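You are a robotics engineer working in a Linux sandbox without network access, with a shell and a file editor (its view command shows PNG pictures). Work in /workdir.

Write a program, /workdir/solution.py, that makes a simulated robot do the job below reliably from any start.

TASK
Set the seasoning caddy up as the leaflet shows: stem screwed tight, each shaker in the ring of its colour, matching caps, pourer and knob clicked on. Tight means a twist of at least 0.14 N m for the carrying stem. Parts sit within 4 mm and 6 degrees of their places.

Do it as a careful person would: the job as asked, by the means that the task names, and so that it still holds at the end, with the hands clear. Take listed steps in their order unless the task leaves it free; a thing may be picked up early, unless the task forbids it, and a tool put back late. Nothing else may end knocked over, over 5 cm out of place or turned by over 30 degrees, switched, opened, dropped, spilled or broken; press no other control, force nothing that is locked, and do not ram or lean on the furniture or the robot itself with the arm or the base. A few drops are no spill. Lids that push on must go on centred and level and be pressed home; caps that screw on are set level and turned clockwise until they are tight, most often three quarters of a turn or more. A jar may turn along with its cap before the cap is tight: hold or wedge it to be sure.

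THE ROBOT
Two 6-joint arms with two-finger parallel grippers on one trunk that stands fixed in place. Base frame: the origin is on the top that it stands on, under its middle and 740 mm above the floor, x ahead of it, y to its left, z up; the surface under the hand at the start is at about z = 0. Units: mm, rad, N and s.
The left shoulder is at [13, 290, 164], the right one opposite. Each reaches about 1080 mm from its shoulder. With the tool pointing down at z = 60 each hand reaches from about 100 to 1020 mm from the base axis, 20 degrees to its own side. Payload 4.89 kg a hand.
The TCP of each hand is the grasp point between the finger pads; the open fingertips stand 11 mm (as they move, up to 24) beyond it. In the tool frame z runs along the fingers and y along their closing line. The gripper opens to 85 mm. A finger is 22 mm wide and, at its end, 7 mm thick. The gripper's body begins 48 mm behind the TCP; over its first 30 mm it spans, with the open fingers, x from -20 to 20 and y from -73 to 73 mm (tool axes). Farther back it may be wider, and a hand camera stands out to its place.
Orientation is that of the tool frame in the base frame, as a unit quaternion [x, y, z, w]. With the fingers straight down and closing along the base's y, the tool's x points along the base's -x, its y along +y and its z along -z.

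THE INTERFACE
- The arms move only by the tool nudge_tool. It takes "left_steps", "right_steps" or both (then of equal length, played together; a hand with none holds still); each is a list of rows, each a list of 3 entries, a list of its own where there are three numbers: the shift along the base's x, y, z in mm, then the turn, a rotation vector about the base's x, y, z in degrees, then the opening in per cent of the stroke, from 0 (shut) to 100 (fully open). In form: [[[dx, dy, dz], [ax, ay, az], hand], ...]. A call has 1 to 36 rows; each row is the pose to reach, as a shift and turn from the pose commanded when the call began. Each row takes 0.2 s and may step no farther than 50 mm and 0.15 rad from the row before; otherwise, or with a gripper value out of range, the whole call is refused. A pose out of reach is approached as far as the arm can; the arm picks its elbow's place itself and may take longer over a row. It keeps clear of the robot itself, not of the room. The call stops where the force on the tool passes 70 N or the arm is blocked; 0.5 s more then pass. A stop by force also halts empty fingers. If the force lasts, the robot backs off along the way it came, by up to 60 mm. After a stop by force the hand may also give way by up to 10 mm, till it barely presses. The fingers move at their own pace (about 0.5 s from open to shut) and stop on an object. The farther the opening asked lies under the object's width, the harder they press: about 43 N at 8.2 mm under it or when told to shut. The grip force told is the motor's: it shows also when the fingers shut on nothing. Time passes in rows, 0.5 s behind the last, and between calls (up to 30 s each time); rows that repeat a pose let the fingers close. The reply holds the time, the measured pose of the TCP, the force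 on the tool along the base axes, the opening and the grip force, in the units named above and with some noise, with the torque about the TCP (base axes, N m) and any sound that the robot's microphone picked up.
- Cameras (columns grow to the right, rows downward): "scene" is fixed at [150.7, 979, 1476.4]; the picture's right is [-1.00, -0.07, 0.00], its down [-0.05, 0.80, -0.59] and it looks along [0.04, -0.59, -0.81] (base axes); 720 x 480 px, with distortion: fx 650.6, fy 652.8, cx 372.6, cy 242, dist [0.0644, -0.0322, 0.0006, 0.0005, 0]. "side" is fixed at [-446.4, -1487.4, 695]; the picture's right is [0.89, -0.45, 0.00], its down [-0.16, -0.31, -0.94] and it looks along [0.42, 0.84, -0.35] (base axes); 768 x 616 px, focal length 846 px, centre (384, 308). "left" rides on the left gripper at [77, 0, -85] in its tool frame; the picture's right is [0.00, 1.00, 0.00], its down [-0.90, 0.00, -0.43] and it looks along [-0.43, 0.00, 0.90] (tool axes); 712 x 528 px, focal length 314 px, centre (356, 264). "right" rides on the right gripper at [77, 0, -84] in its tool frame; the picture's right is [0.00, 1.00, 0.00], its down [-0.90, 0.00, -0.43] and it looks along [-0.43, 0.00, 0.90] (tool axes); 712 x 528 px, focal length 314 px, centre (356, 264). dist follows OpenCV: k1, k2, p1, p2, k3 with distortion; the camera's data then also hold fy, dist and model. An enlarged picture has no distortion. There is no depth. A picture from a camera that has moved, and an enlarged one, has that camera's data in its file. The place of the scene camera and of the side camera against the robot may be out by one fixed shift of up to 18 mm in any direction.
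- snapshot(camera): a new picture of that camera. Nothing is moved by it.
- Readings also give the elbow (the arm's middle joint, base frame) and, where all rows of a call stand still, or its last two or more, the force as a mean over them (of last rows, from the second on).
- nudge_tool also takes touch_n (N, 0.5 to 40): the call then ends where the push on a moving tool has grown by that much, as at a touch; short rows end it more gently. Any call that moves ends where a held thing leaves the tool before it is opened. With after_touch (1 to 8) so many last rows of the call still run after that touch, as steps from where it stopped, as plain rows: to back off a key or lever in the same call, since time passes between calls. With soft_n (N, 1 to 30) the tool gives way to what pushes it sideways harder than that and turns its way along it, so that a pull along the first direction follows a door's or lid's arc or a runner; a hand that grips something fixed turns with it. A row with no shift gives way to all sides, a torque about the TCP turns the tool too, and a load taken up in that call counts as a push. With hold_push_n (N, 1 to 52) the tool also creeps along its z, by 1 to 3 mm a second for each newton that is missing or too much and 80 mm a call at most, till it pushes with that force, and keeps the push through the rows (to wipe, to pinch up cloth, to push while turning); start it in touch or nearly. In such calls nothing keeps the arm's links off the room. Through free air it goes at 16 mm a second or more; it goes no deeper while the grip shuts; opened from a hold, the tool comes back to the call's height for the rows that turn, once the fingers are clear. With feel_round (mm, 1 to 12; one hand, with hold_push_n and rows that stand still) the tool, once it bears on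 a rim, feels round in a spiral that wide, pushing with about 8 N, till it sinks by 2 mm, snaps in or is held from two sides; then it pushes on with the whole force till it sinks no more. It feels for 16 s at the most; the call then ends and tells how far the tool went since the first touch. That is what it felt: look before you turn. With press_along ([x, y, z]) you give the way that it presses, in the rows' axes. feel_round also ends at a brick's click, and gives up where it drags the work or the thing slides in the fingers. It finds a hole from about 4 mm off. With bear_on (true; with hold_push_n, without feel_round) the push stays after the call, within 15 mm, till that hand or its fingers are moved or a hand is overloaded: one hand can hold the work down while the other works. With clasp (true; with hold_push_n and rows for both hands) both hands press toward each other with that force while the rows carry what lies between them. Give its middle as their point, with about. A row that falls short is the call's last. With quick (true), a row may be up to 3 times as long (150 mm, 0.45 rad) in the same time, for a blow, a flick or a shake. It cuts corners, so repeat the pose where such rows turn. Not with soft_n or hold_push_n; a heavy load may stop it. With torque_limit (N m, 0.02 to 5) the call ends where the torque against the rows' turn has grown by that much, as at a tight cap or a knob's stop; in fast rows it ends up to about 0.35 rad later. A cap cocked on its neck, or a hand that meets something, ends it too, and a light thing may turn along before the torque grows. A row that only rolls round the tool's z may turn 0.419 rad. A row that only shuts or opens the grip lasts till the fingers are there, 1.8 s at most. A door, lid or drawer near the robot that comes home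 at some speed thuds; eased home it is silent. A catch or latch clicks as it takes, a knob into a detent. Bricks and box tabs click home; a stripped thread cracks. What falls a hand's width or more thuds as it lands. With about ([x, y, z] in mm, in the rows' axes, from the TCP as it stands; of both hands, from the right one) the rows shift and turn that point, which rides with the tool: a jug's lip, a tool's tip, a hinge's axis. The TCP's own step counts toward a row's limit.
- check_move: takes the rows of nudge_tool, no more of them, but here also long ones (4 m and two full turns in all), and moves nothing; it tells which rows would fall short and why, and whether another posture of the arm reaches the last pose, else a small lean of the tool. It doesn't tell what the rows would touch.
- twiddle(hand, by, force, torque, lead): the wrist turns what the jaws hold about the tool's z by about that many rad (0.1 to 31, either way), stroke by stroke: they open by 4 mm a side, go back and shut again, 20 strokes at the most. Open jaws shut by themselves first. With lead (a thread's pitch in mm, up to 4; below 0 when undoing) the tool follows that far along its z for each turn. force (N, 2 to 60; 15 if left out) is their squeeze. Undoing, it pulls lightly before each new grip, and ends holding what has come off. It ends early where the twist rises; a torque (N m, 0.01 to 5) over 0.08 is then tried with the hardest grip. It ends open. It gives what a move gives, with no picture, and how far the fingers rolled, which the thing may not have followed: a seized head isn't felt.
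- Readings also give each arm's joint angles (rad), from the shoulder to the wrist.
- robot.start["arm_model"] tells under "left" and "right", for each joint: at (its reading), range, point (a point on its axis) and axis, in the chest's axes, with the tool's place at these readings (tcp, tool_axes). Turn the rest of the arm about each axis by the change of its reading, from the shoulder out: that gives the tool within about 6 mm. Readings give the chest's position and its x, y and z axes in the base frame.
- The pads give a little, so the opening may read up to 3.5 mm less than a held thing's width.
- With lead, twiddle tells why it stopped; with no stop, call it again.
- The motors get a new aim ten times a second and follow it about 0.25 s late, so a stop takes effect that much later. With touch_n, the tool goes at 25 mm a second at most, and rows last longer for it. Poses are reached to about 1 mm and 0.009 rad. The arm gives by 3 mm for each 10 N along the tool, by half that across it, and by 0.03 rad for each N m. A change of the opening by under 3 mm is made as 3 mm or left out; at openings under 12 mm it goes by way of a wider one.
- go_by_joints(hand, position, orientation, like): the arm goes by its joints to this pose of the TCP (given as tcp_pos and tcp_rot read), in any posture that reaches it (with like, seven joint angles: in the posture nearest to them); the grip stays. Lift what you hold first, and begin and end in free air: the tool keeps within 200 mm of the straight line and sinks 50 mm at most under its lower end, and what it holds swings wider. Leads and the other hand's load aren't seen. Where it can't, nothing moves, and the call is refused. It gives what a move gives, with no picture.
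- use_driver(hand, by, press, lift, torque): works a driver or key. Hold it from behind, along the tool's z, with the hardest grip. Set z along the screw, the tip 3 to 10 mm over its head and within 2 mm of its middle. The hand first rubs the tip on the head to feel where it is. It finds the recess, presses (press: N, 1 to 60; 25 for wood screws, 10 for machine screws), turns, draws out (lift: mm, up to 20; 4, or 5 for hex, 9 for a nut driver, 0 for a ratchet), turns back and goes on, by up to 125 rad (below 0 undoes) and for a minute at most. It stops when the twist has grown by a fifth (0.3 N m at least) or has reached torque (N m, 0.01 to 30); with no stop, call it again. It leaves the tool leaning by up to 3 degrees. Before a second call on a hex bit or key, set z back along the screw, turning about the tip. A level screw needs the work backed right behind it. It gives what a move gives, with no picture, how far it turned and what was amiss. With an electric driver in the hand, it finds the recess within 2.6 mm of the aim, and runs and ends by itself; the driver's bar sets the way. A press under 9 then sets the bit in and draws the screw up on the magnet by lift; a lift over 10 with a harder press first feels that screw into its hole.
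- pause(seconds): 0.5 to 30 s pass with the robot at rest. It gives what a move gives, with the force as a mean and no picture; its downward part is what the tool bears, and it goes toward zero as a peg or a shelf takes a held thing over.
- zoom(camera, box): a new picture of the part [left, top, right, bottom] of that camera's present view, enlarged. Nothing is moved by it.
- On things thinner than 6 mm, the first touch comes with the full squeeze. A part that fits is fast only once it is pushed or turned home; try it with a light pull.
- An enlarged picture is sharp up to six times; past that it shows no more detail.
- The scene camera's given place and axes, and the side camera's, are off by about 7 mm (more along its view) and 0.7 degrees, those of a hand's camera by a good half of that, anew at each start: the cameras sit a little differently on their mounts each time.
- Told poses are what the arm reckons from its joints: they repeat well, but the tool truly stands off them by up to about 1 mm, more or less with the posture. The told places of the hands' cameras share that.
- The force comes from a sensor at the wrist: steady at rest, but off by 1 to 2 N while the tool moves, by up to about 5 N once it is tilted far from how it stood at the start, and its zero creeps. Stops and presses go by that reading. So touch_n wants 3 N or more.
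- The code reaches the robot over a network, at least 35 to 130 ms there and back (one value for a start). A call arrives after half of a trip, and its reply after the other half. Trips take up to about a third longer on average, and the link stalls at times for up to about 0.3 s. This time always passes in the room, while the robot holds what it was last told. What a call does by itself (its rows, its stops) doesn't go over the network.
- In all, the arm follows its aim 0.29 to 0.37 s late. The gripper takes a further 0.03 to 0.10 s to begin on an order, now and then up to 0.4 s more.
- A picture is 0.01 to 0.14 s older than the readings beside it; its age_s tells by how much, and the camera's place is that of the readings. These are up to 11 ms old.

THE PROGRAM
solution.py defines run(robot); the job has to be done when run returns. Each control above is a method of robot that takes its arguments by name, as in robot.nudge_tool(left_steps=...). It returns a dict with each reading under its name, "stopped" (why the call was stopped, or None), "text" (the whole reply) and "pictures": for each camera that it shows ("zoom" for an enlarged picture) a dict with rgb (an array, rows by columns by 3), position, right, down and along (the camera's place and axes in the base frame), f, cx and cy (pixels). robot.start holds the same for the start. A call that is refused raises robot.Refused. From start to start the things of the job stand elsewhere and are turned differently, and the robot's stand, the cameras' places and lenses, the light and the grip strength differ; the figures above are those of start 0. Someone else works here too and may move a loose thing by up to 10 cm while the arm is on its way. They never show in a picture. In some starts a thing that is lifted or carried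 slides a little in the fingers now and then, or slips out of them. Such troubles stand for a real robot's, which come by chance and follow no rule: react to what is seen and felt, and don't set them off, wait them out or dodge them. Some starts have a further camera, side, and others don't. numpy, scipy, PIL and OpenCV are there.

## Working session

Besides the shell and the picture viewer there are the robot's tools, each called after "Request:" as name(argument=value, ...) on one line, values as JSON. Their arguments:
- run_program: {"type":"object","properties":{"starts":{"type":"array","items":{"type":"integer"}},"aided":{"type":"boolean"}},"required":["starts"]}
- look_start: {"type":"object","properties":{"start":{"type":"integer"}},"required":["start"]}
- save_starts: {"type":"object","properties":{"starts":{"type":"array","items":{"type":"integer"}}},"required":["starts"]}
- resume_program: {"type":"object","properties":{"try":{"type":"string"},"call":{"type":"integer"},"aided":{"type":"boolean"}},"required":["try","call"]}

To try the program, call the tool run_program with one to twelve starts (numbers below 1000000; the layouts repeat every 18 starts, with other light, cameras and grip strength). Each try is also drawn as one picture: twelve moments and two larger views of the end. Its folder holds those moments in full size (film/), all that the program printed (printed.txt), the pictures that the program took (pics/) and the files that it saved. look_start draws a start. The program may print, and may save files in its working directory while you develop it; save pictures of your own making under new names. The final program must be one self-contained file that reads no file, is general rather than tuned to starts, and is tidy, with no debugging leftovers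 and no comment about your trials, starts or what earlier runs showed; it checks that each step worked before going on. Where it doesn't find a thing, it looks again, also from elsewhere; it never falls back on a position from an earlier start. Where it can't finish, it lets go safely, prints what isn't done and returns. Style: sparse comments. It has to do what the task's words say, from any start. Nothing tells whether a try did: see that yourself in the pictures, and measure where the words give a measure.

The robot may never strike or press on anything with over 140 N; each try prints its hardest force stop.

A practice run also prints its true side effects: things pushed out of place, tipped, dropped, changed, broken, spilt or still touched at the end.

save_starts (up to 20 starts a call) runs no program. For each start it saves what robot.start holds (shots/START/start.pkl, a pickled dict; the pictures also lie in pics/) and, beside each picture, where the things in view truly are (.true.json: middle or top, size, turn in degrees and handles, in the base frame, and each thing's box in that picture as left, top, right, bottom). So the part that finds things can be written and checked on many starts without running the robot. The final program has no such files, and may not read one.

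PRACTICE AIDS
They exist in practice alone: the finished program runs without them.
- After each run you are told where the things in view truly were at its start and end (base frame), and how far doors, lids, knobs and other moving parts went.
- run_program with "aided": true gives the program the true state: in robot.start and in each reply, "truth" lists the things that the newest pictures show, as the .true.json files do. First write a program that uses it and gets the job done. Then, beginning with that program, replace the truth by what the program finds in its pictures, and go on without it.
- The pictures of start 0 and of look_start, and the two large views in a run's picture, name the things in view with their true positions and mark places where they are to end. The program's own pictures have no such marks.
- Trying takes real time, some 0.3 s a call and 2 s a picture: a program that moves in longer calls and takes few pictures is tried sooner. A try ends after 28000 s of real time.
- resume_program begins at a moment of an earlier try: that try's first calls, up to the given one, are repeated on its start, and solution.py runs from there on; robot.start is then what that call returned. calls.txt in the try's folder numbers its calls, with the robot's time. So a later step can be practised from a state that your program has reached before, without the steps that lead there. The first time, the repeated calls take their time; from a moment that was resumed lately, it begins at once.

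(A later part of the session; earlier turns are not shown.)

Request:
run_program(starts=[1,6,13])

```text
start 1: the program ran to its end; ended at 1645 s after 857 calls; force stops 0; side effects: sc scoop is still touched; picture: runs/012_start1/film.png
truly, at the start (base frame, mm): caddy block middle [282.0, -93.0, 22.0], turned -98.0 degrees; paprika shaker middle [316.0, 139.0, 45.0], turned -89.0 degrees; pepper shaker middle [333.0, 395.0, 37.0], turned -72.0 degrees; garlic shaker middle [293.0, 224.0, 45.0], turned -6.0 degrees; salt shaker middle [133.0, 142.0, 22.0], turned 92.0 degrees; oil cruet middle [423.0, 172.0, 63.0], turned 32.0 degrees; measuring scoop middle [227.0, 367.0, 20.0], turned -52.0 degrees; red cap middle [274.0, -441.0, 16.0], turned 8.0 degrees; black cap middle [110.0, -259.0, 8.0], turned -163.0 degrees; yellow cap middle [551.0, -352.0, 8.0], turned 148.0 degrees; blue cap middle [340.0, -382.0, 16.0], turned 94.0 degrees; oil pourer middle [249.0, -311.0, 19.0], turned -55.0 degrees; carrying stem middle [423.0, -320.0, 70.0], turned -90.0 degrees; wooden knob middle [429.0, -180.0, 17.0], turned -19.0 degrees; caddy leaflet middle [647.0, -45.0, 133.0], turned -88.0 degrees; cap board middle [353.0, -400.0, 13.0], turned -90.0 degrees
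truly, at the end (base frame, mm): caddy block middle [283.0, -93.0, 22.0], turned -98.0 degrees; paprika shaker middle [341.0, 17.0, 49.0], turned -97.0 degrees; pepper shaker middle [330.0, -53.0, 49.0], turned 36.0 degrees; garlic shaker middle [274.0, 26.0, 49.0], turned -30.0 degrees; salt shaker middle [263.0, -41.0, 49.0], turned -97.0 degrees; oil cruet middle [299.0, -196.0, 67.0], turned -9.0 degrees; measuring scoop middle [230.0, -162.0, 107.0], turned -99.0 degrees; red cap middle [341.0, 17.0, 83.0], turned 87.0 degrees; black cap middle [330.0, -53.0, 83.0], turned -66.0 degrees; yellow cap middle [274.0, 26.0, 83.0], turned -141.0 degrees; blue cap middle [263.0, -41.0, 83.0], turned 145.0 degrees; oil pourer middle [299.0, -196.0, 133.0], turned -178.0 degrees; carrying stem middle [301.0, -108.0, 94.0], turned -50.0 degrees; wooden knob middle [301.0, -108.0, 161.0], turned 2.0 degrees; cap board middle [353.0, -400.0, 13.0], turned -90.0 degrees; towel middle [404.0, -631.0, 21.0], its own corners [[264.0, -612.0, 1.0], [398.0, -694.0, 3.0], [503.0, -547.0, 1.0], [388.0, -687.0, 21.0]], 20% lying open

start 6: the program ran to its end; ended at 1647 s after 867 calls; force stops 2, the hardest at 70 N; side effects: none; picture: runs/012_start6/film.png
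truly, at the start (base frame, mm): caddy block middle [299.0, -27.0, 22.0], turned -13.0 degrees; paprika shaker middle [295.0, 250.0, 45.0], turned -85.0 degrees; pepper shaker middle [453.0, 143.0, 37.0], turned -101.0 degrees; garlic shaker middle [284.0, 330.0, 45.0], turned -85.0 degrees; salt shaker middle [180.0, 240.0, 45.0], turned 0.0 degrees; oil cruet middle [390.0, 351.0, 63.0], turned -73.0 degrees; measuring scoop middle [187.0, 360.0, 24.0], turned 102.0 degrees; red cap middle [299.0, -314.0, 16.0], turned -86.0 degrees; black cap middle [198.0, -265.0, 8.0], turned 100.0 degrees; yellow cap middle [291.0, -387.0, 16.0], turned -104.0 degrees; blue cap middle [367.0, -271.0, 16.0], turned 29.0 degrees; oil pourer middle [463.0, -334.0, 19.0], turned 35.0 degrees; carrying stem middle [446.0, -202.0, 70.0], turned -86.0 degrees; wooden knob middle [134.0, -180.0, 17.0], turned -136.0 degrees; cap board middle [382.0, -287.0, 13.0], turned -86.0 degrees; caddy leaflet middle [641.0, -18.0, 133.0], turned -88.0 degrees
truly, at the end (base frame, mm): caddy block middle [299.0, -27.0, 22.0], turned -14.0 degrees; paprika shaker middle [197.0, 40.0, 49.0], turned -95.0 degrees; pepper shaker middle [263.0, 24.0, 49.0], turned -41.0 degrees; garlic shaker middle [180.0, -26.0, 49.0], turned -158.0 degrees; salt shaker middle [247.0, -42.0, 49.0], turned -58.0 degrees; oil cruet middle [402.0, -22.0, 67.0], turned -116.0 degrees; measuring scoop middle [362.0, -85.0, 28.0], turned -12.0 degrees; red cap middle [197.0, 40.0, 83.0], turned -25.0 degrees; black cap middle [263.0, 24.0, 83.0], turned 131.0 degrees; yellow cap middle [180.0, -26.0, 83.0], turned -28.0 degrees; blue cap middle [247.0, -42.0, 83.0], turned 76.0 degrees; oil pourer middle [402.0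, -22.0, 133.0], turned -73.0 degrees; carrying stem middle [315.0, -10.0, 94.0], turned -50.0 degrees; wooden knob middle [315.0, -10.0, 161.0], turned -135.0 degrees; cap board middle [382.0, -287.0, 13.0], turned -86.0 degrees; caddy leaflet middle [641.0, -18.0, 133.0], turned -88.0 degrees

start 13: the program ran to its end; ended at 1586 s after 851 calls; force stops 0; side effects: none; picture: runs/012_start13/film.png
truly, at the start (base frame, mm): caddy block middle [312.0, -12.0, 22.0], turned -91.0 degrees; paprika shaker middle [323.0, 195.0, 45.0], turned -90.0 degrees; pepper shaker middle [368.0, 471.0, 37.0], turned -174.0 degrees; garlic shaker middle [278.0, 284.0, 45.0], turned -29.0 degrees; salt shaker middle [243.0, 200.0, 45.0], turned -90.0 degrees; oil cruet middle [458.0, 48.0, 55.0], turned -103.0 degrees; measuring scoop middle [424.0, 271.0, 24.0], turned -107.0 degrees; red cap middle [208.0, -332.0, 16.0], turned 76.0 degrees; black cap middle [250.0, -242.0, 16.0], turned -41.0 degrees; yellow cap middle [441.0, -410.0, 14.0], turned -28.0 degrees; blue cap middle [303.0, -354.0, 16.0], turned -144.0 degrees; oil pourer middle [433.0, -287.0, 19.0], turned 154.0 degrees; carrying stem middle [382.0, -269.0, 70.0], turned -90.0 degrees; wooden knob middle [459.0, -116.0, 17.0], turned -167.0 degrees; caddy leaflet middle [609.0, -73.0, 133.0], turned -89.0 degrees; cap board middle [312.0, -349.0, 13.0], turned -90.0 degrees
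truly, at the end (base frame, mm): caddy block middle [312.0, -12.0, 22.0], turned -91.0 degrees; paprika shaker middle [355.0, 105.0, 49.0], turned -104.0 degrees; pepper shaker middle [354.0, 37.0, 49.0], turned -39.0 degrees; garlic shaker middle [288.0, 106.0, 49.0], turned -62.0 degrees; salt shaker middle [286.0, 38.0, 49.0], turned -152.0 degrees; oil cruet middle [342.0, -112.0, 67.0], turned -121.0 degrees; measuring scoop middle [269.0, -85.0, 28.0], turned -90.0 degrees; red cap middle [355.0, 105.0, 83.0], turned 136.0 degrees; black cap middle [354.0, 37.0, 83.0], turned -86.0 degrees; yellow cap middle [288.0, 106.0, 83.0], turned 43.0 degrees; blue cap middle [286.0, 38.0, 83.0], turned -117.0 degrees; oil pourer middle [342.0, -112.0, 133.0], turned -106.0 degrees; carrying stem middle [332.0, -24.0, 94.0], turned -59.0 degrees; wooden knob middle [332.0, -24.0, 161.0], turned -154.0 degrees; cap board middle [312.0, -349.0, 13.0], turned -90.0 degrees; caddy leaflet middle [609.0, -73.0, 133.0], turned -89.0 degrees
```

```bash
cd /workdir; cut -c1-230 runs/012_start13/log.txt | head -150
```

```text
[   3.1 #2 cpu1] explore 
[  38.5 #28 cpu3]  search leaflet q0.45 [591.7 -72.  129.1] ax[-87  -1  50]
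[  38.5 #28 cpu9]  search block q0.25 [314. -12.  22.] ax[  0   0 100]
[  58.1 #35 cpu10]  tune right err [-0.3  4.   1.2] [ 0.1 -0.2  0.2] block [311.6 -10.9  -0. ] ax[  0   0 100]
[  74.1 #43 cpu11]  tune left err [-2.4 -0.4  2. ] [-0.  -0.2  0.2] block [311.9 -12.   -0. ] ax[  0   0 100]
[  74.1 #43 cpu11]  search leaflet q0.55 [589.5 -73.7 129.1] ax[-87  -2  50]
[  74.1 #43 cpu12]  search board q0.53 [322.8 276.    4. ] ax[  0   0 100]
[  74.1 #43 cpu13]  search board q0.40 [ 311.  -347.8   13. ] ax[  0   0 100]
[  74.1 #43 cpu13]  search red shaker q0.63 [322.7 195.1  45.3] ax[  0   1 100]
[  74.1 #43 cpu14]  search yellow shaker q0.61 [277.7 284.2  45.8] ax[  2  -1 100]
[  74.1 #43 cpu14]  search blue shaker q0.64 [242.9 200.2  46. ] ax[  1   0 100]
[  74.1 #43 cpu15]  search cruet q0.52 [457.6  49.   55. ] ax[  0   0 100]
[  74.1 #43 cpu15]  search black shaker q0.58 [367.9 471.5  36.1] ax[  1   0 100]
[  74.1 #43 cpu16]  search knob q0.73 [ 458.1 -115.1   17.3] ax[  1   0 100]
[  74.1 #43 cpu16]  search red cap q0.70 [ 206.8 -330.9   17.2] ax[  1   0 100]
[  74.1 #43 cpu16]  search yellow cap q0.62 [ 439.9 -409.5   14. ] ax[25  1 97]
[  74.1 #43 cpu17]  search blue cap q0.74 [ 302.4 -352.6   16.8] ax[  1   1 100]
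[  74.1 #43 cpu17]  search black cap q0.75 [ 249.2 -240.3   17.2] ax[  2  -1 100]
[  74.1 #43 cpu18]  search stem q0.56 [ 381.3 -268.4   70.1] ax[  0   0 100]
[  74.1 #43 cpu20]  search scoop q0.52 [424.2 270.1  22. ] ax[ -2   7 100]
[  74.1 #43 cpu21]  search pourer q0.53 [ 432.4 -286.    17.4] ax[61 79  3]
[  74.1 #43 cpu22] pick stem
[  74.1 #43 cpu22]  grasp stem right w24.6 op48.6 tilt0 lean0
[  89.2 #46 cpu22]    ~ stem q0.54 d[-0.2  0.1  0.1] 0.4deg
[  91.3 #48 cpu22]    ~ stem q0.59 d[0.1 0.2 0.2] 0.0deg
[  97.6 #52 cpu22]    . r {'touch_n': 6} pos[380.5, -268.3, 122.5] F[0.1, 0.1, 0.1] w49.3 
[ 100.8 #54 cpu22] place stem
[ 106.0 #57 cpu23]    ~ stem q0.50 d[ 1.2  1.4 -0.3] 0.1deg
[ 106.0 #57 cpu23]    ~ stem q0.50 d[ 0.   0.  -0.1] 0.0deg
[ 106.0 #57 cpu23]  aim stem goal [330.1 -24.6 146.9] seat [-0.  -0.   0.2] in_hand [ -1.1   1.4 114.6] ax[   0    0 -100]
[ 108.1 #59 cpu23]    ~ stem q0.52 d[ 0.2 -0.3 -0.1] 0.1deg
[ 108.1 #59 cpu23]  aim stem goal [329.6 -24.1 147.2] seat [-0.3  0.3  0.5] in_hand [ -1.2   1.  114.8] ax[   0    0 -100]
[ 113.9 #63 cpu23]    . r {'touch_n': 4} pos[330.3, -24.4, 151.0] F[0.2, 0.0, 0.9] w24.8 row 9 (right hand): the force on the tool changed by as much as was asked; the commanded pose n
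[ 113.9 #63 cpu23]  insert stem short 3.8 side [ 0.7 -0.3]
[ 164.0 #64 cpu23]    . r {'by': 12, 'force': 20, 'torque': 0.24, 'lead': 1.0} pos[332.0, -24.3, 148.8] F[0.1, -0.3, -0.3] w37.5  12.008 6
[ 214.0 #65 cpu24]    . r {'by': 12, 'force': 20, 'torque': 0.24, 'lead': 1.0} pos[331.9, -24.8, 146.2] F[0.0, 0.1, -0.3] w37.5  12.008 6
[ 228.2 #66 cpu24]    . r {'by': 12, 'force': 20, 'torque': 0.24, 'lead': 1.0} pos[331.8, -24.6, 146.2] F[0.5, 0.2, -0.4] w37.5 the twist at the wrist rose to the torque asked for 0.681 2
[ 231.5 #69 cpu24]    ~ stem q0.53 d[-0.4 -0.4 -0.6] 0.9deg
[ 231.5 #69 cpu24] pick knob
[ 231.5 #69 cpu24]  grasp knob right w38 op62 tilt0 lean0
[ 234.9 #72 cpu24]    ~ knob q0.69 d[ 0.2  0.2 -0.2] 0.1deg
[ 236.8 #74 cpu24]    ~ knob q0.71 d[-0.2 -0.   0.4] 0.2deg
[ 242.8 #78 cpu24]    . r {'touch_n': 6} pos[458.5, -115.0, 36.2] F[0.1, 0.1, -0.2] w62.9 
[ 246.6 #80 cpu24] place knob
[ 249.3 #82 cpu25]    ~ knob q0.49 d[-0.4  1.3 -0.2] 0.5deg
[ 249.3 #82 cpu25]    ~ scoop q0.54 d[-0.1  4.2  0.8] 3.1deg
[ 249.3 #82 cpu25]    ~ knob q0.48 d[-0.   0.1 -0.1] 0.1deg
[ 249.3 #82 cpu25]  aim knob goal [331.9 -24.2 180.9] seat [0.  0.  0.1] in_hand [-1.1  1.1 36.7] ax[   1    0 -100]
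[ 251.5 #84 cpu25]    ~ knob q0.53 d[-0.3  0.1  0.5] 0.1deg
[ 251.5 #84 cpu25]  aim knob goal [332.1 -24.3 180.5] seat [0.  0.1 0.2] in_hand [-1.1  1.4 36.3] ax[   1    0 -100]
[ 257.8 #88 cpu25]    . r {'touch_n': 4} pos[332.5, -24.0, 181.7] F[0.0, 0.7, 0.7] w37.2 row 11 (right hand): the force on the tool changed by as much as was asked; the commanded pose 
[ 260.0 #89 cpu25]    . r {'hold_push_n': 20} pos[332.6, -23.7, 181.3] F[-3.9, -2.7, 19.8] w37.2 
[ 260.0 #89 cpu25]  insert knob short 0.8 side [0.5 0.6]
[ 264.2 #91 cpu25]  TROUBLE in place knob : the right arm did not arrive: None
[ 264.2 #91 cpu25] recover knob
[ 264.2 #91 cpu25] press knob
[ 275.4 #97 cpu25]    . r {'touch_n': 4} pos[331.1, -23.3, 203.8] F[0.1, 0.4, 0.9] w13.6 row 14 (right hand): the force on the tool changed by as much as was asked; the commanded pose 
[ 277.7 #98 cpu25]    . r {'hold_push_n': 32} pos[331.3, -23.1, 202.4] F[-5.6, -4.2, 32.4] w14.3  snap
[ 279.7 #99 cpu25]  TROUBLE in press knob : the right arm did not arrive: None
[ 279.7 #99 cpu25] recover knob
[ 279.7 #99 cpu25] press knob
[ 290.0 #105 cpu25]    . r {'touch_n': 4} pos[332.0, -22.6, 202.7] F[0.1, 0.3, 0.4] w13.6 row 14 (right hand): the force on the tool changed by as much as was asked; the commanded pose 
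[ 292.3 #106 cpu25]    . r {'hold_push_n': 32} pos[332.5, -22.4, 202.4] F[-5.0, -4.9, 31.6] w14.3 
[ 294.6 #107 cpu25]    . r {'hold_push_n': 50} pos[332.5, -22.4, 202.2] F[-5.8, -6.1, 50.8] w14.9 
[ 296.6 #108 cpu25]  TROUBLE in press knob : the right arm did not arrive: None
[ 296.6 #108 cpu25] recover knob
[ 296.6 #108 cpu25] press knob
[ 308.3 #114 cpu26]    . r {'touch_n': 4} pos[331.6, -22.4, 202.6] F[0.0, 0.2, 0.4] w13.6 row 14 (right hand): the force on the tool changed by as much as was asked; the commanded pose 
[ 310.6 #115 cpu26]    . r {'hold_push_n': 32} pos[331.9, -21.9, 202.3] F[-5.1, -3.3, 31.8] w13.9 
[ 312.8 #116 cpu26]    . r {'hold_push_n': 50} pos[331.8, -21.6, 202.0] F[-8.0, -5.6, 51.3] w14.3 
[ 314.9 #117 cpu26]  TROUBLE in press knob : the right arm did not arrive: None
[ 314.9 #117 cpu26] recover knob
[ 314.9 #117 cpu26] press knob
[ 324.0 #123 cpu26]    . r {'touch_n': 4} pos[332.0, -23.4, 202.6] F[-0.8, 0.3, 0.4] w13.6 row 14 (right hand): the force on the tool changed by as much as was asked; the commanded pose 
[ 326.3 #124 cpu26]    . r {'hold_push_n': 32} pos[332.1, -22.9, 202.4] F[-6.1, -3.8, 31.7] w13.9 
[ 328.5 #125 cpu26]    . r {'hold_push_n': 50} pos[332.0, -22.6, 202.3] F[-10.7, -3.9, 51.0] w14.3 
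[ 330.6 #126 cpu26]  TROUBLE in press knob : the right arm did not arrive: None
[ 330.6 #126 cpu26] recover knob
[ 330.6 #126 cpu26] press knob
[ 341.4 #132 cpu26]    . r {'touch_n': 4} pos[331.1, -22.7, 202.7] F[0.2, -0.3, 0.5] w13.6 row 14 (right hand): the force on the tool changed by as much as was asked; the commanded pose 
[ 343.6 #133 cpu26]    . r {'hold_push_n': 32} pos[331.5, -22.7, 202.4] F[-4.8, -5.3, 31.8] w14.3 
[ 345.9 #134 cpu26]    . r {'hold_push_n': 50} pos[331.6, -22.8, 202.4] F[-5.6, -6.2, 48.4] w14.3 
[ 348.0 #135 cpu26]  TROUBLE in press knob : the right arm did not arrive: None
[ 348.0 #135 cpu26] recover knob
[ 348.0 #135 cpu26] press knob
[ 360.3 #141 cpu26]    . r {'touch_n': 4} pos[330.9, -23.0, 202.5] F[-0.3, 0.0, 0.8] w13.6 row 14 (right hand): the force on the tool changed by as much as was asked; the commanded pose 
[ 362.6 #142 cpu26]    . r {'hold_push_n': 32} pos[331.4, -22.4, 202.4] F[-4.5, -4.7, 31.9] w14.3 
[ 364.8 #143 cpu26]    . r {'hold_push_n': 50} pos[331.7, -22.3, 202.3] F[-5.5, -6.1, 50.8] w14.9 
[ 366.9 #144 cpu26]  TROUBLE in press knob : the right arm did not arrive: None
[ 366.9 #144 cpu26] recover knob
[ 366.9 #144 cpu26] press knob
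[ 376.0 #150 cpu26]    . r {'touch_n': 4} pos[330.8, -23.4, 202.7] F[0.1, 0.0, 0.8] w13.6 row 14 (right hand): the force on the tool changed by as much as was asked; the commanded pose 
[ 378.3 #151 cpu26]    . r {'hold_push_n': 32} pos[331.1, -23.1, 202.5] F[-2.9, -3.3, 31.7] w13.9 
[ 380.5 #152 cpu26]    . r {'hold_push_n': 50} pos[331.4, -22.3, 202.2] F[-5.2, -5.9, 51.2] w14.9 
[ 382.6 #153 cpu26]  TROUBLE in press knob : the right arm did not arrive: None
[ 382.6 #153 cpu26] recover knob
[ 382.6 #153 cpu26] press knob
[ 392.6 #159 cpu27]    . r {'touch_n': 4} pos[331.6, -22.7, 202.4] F[0.0, 0.6, 0.3] w13.6 row 14 (right hand): the force on the tool changed by as much as was asked; the commanded pose 
[ 394.8 #160 cpu27]    . r {'hold_push_n': 32} pos[331.9, -22.2, 202.1] F[-5.5, -3.1, 31.8] w14.3 
[ 397.1 #161 cpu27]    . r {'hold_push_n': 50} pos[332.0, -22.0, 202.3] F[-5.9, -4.8, 50.9] w14.9 
[ 399.3 #162 cpu27]  TROUBLE in press knob : the right arm did not arrive: None
[ 399.3 #162 cpu27] recover knob
[ 399.3 #162 cpu27] press knob
[ 409.6 #168 cpu27]    . r {'touch_n': 4} pos[331.4, -23.0, 202.8] F[-0.1, 0.2, 0.7] w13.6 row 14 (right hand): the force on the tool changed by as much as was asked; the commanded pose 
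[ 411.9 #169 cpu27]    . r {'hold_push_n': 32} pos[331.7, -23.0, 202.5] F[-5.5, -4.9, 31.9] w13.9 
[ 414.1 #170 cpu27]    . r {'hold_push_n': 50} pos[331.9, -23.0, 202.4] F[-8.9, -7.4, 49.5] w14.3 
[ 416.2 #171 cpu27]  TROUBLE in press knob : the right arm did not arrive: None
[ 416.2 #171 cpu27] pick red shaker
[ 416.2 #171 cpu27]  grasp red shaker left w44 op68 tilt1 lean0
[ 419.6 #174 cpu27]    ~ red shaker q0.64 d[0.3 0.3 0.3] 0.6deg
[ 421.7 #176 cpu28]    ~ red shaker q0.67 d[-0.  -0.1 -0.4] 0.0deg
[ 427.9 #180 cpu28]    . l {'touch_n': 6} pos[323.6, 195.0, 71.4] F[0.7, -0.6, 1.1] w68.5 
[ 431.6 #182 cpu28] place red shaker
[ 433.4 #184 cpu28]    ~ red shaker q0.34 d[-0.   0.1 -0.2] 0.4deg
[ 433.4 #184 cpu28]    ~ red shaker q0.34 d[-0.  0. -0.] 0.0deg
[ 433.4 #184 cpu28]  aim red shaker goal [353.5 103.2  75.6] seat [0.1 0.1 0.3] in_hand [-0.2 -0.2 63.3] ax[   1    0 -100]
[ 435.6 #186 cpu29]    ~ red shaker q0.46 d[-0.4  0.1 -0.1] 0.0deg
[ 435.6 #186 cpu29]  aim red shaker goal [353.8 103.2  75.7] seat [-0.   0.2  0.3] in_hand [-0.6 -0.4 63.4] ax[   1    0 -100]
[ 442.6 #190 cpu29]    . l {'touch_n': 4} pos[354.3, 103.3, 75.9] F[0.3, 0.4, 0.9] w43.7 row 14 (left hand): the force on the tool changed by as much as was asked; the commanded pose n
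[ 442.6 #190 cpu29]  insert red shaker short 0.2 side [0.5 0.1]
[ 445.9 #193 cpu29]    ~ red shaker q0.58 d[1.3 0.5 0.1] 0.1deg
[ 445.9 #193 cpu29] pick black shaker
[ 445.9 #193 cpu29]  grasp black shaker left w44 op68 tilt0 lean0
[ 450.7 #196 cpu30]    ~ black shaker q0.59 d[ 0.5 -0.1  0.8] 0.5deg
[ 452.6 #198 cpu30]    ~ black shaker q0.65 d[0.2 0.  0.5] 0.1deg
[ 458.8 #202 cpu30]    . l {'touch_n': 6} pos[368.5, 471.9, 63.8] F[0.9, -0.3, 0.8] w68.5 
[ 462.7 #204 cpu30] place black shaker
[ 469.6 #207 cpu31]    ~ black shaker q0.24 d[ 0.6  0.2 -1. ] 0.3deg
[ 469.6 #207 cpu31]    ~ black shaker q0.24 d[ 0.6  0.2 -1. ] 0.3deg
[ 469.6 #207 cpu31]    ~ black shaker q0.24 d[ 0.6  0.2 -1. ] 0.3deg
[ 469.6 #207 cpu31]    ~ black shaker q0.24 d[ 0.6  0.2 -1. ] 0.3deg
[ 469.6 #207 cpu31]  aim black shaker goal [352.8  35.4  75.1] seat [ 0. -0.  0.] in_hand [ 0.   0.  63.1] ax[   0    0 -100]
[ 471.9 #209 cpu31]    ~ black shaker q0.36 d[ 0.5 -0.1 -0.8] 0.3deg
[ 471.9 #209 cpu31]  aim black shaker goal [352.1  35.5  76.1] seat [-0.2 -0.1  0.2] in_hand [-0.4 -0.1 63.9] ax[   0   -1 -100]
[ 478.7 #213 cpu31]    . l {'touch_n': 4} pos[352.4, 35.4, 76.1] F[1.0, -0.7, 1.9] w43.1 
[ 478.7 #213 cpu31]  insert black shaker short -0.0 side [ 0.3 -0.1]
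[ 482.1 #216 cpu31]    ~ black shaker q0.63 d[-0.5 -0.1 -0.2] 0.3deg
[ 482.1 #216 cpu31] pick yellow shaker
[ 482.1 #216 cpu31]  grasp yellow shaker left w44 op68 tilt1 lean0
[ 486.0 #219 cpu32]    ~ yellow shaker q0.61 d[ 0.1 -0.5  0.2] 1.3deg
[ 486.0 #219 cpu32]    ~ scoop q0.61 d[-1.2 -3.9  1.8] 0.6deg
[ 488.1 #221 cpu32]    ~ yellow shaker q0.65 d[ 0.1 -0.1  0.1] 0.1deg
[ 494.3 #225 cpu32]    . l {'touch_n': 6} pos[277.8, 283.3, 72.1] F[0.3, -0.4, 0.4] w67.9 
[ 498.0 #227 cpu32] place yellow shaker
[ 501.6 #229 cpu33]    ~ yellow shaker q0.26 d[-0.   0.3 -0.6] 0.3deg
[ 501.6 #229 cpu33]    ~ yellow shaker q0.26 d[-0.   0.3 -0.6] 0.3deg
[ 501.6 #229 cpu33]    ~ yellow shaker q0.26 d[-0.   0.3 -0.6] 0.3deg
[ 501.6 #229 cpu33]    ~ yellow shaker q0.26 d[-0.   0.3 -0.6] 0.3deg
[ 501.6 #229 cpu33]  aim yellow shaker goal [285.7 104.4  75.2] seat [-0.   0.   0.1] in_hand [ 0.   0.  63.1] ax[   0    0 -100]
[ 503.8 #231 cpu34]    ~ yellow shaker q0.43 d[ 0.2  0.1 -1.2] 0.2deg
```

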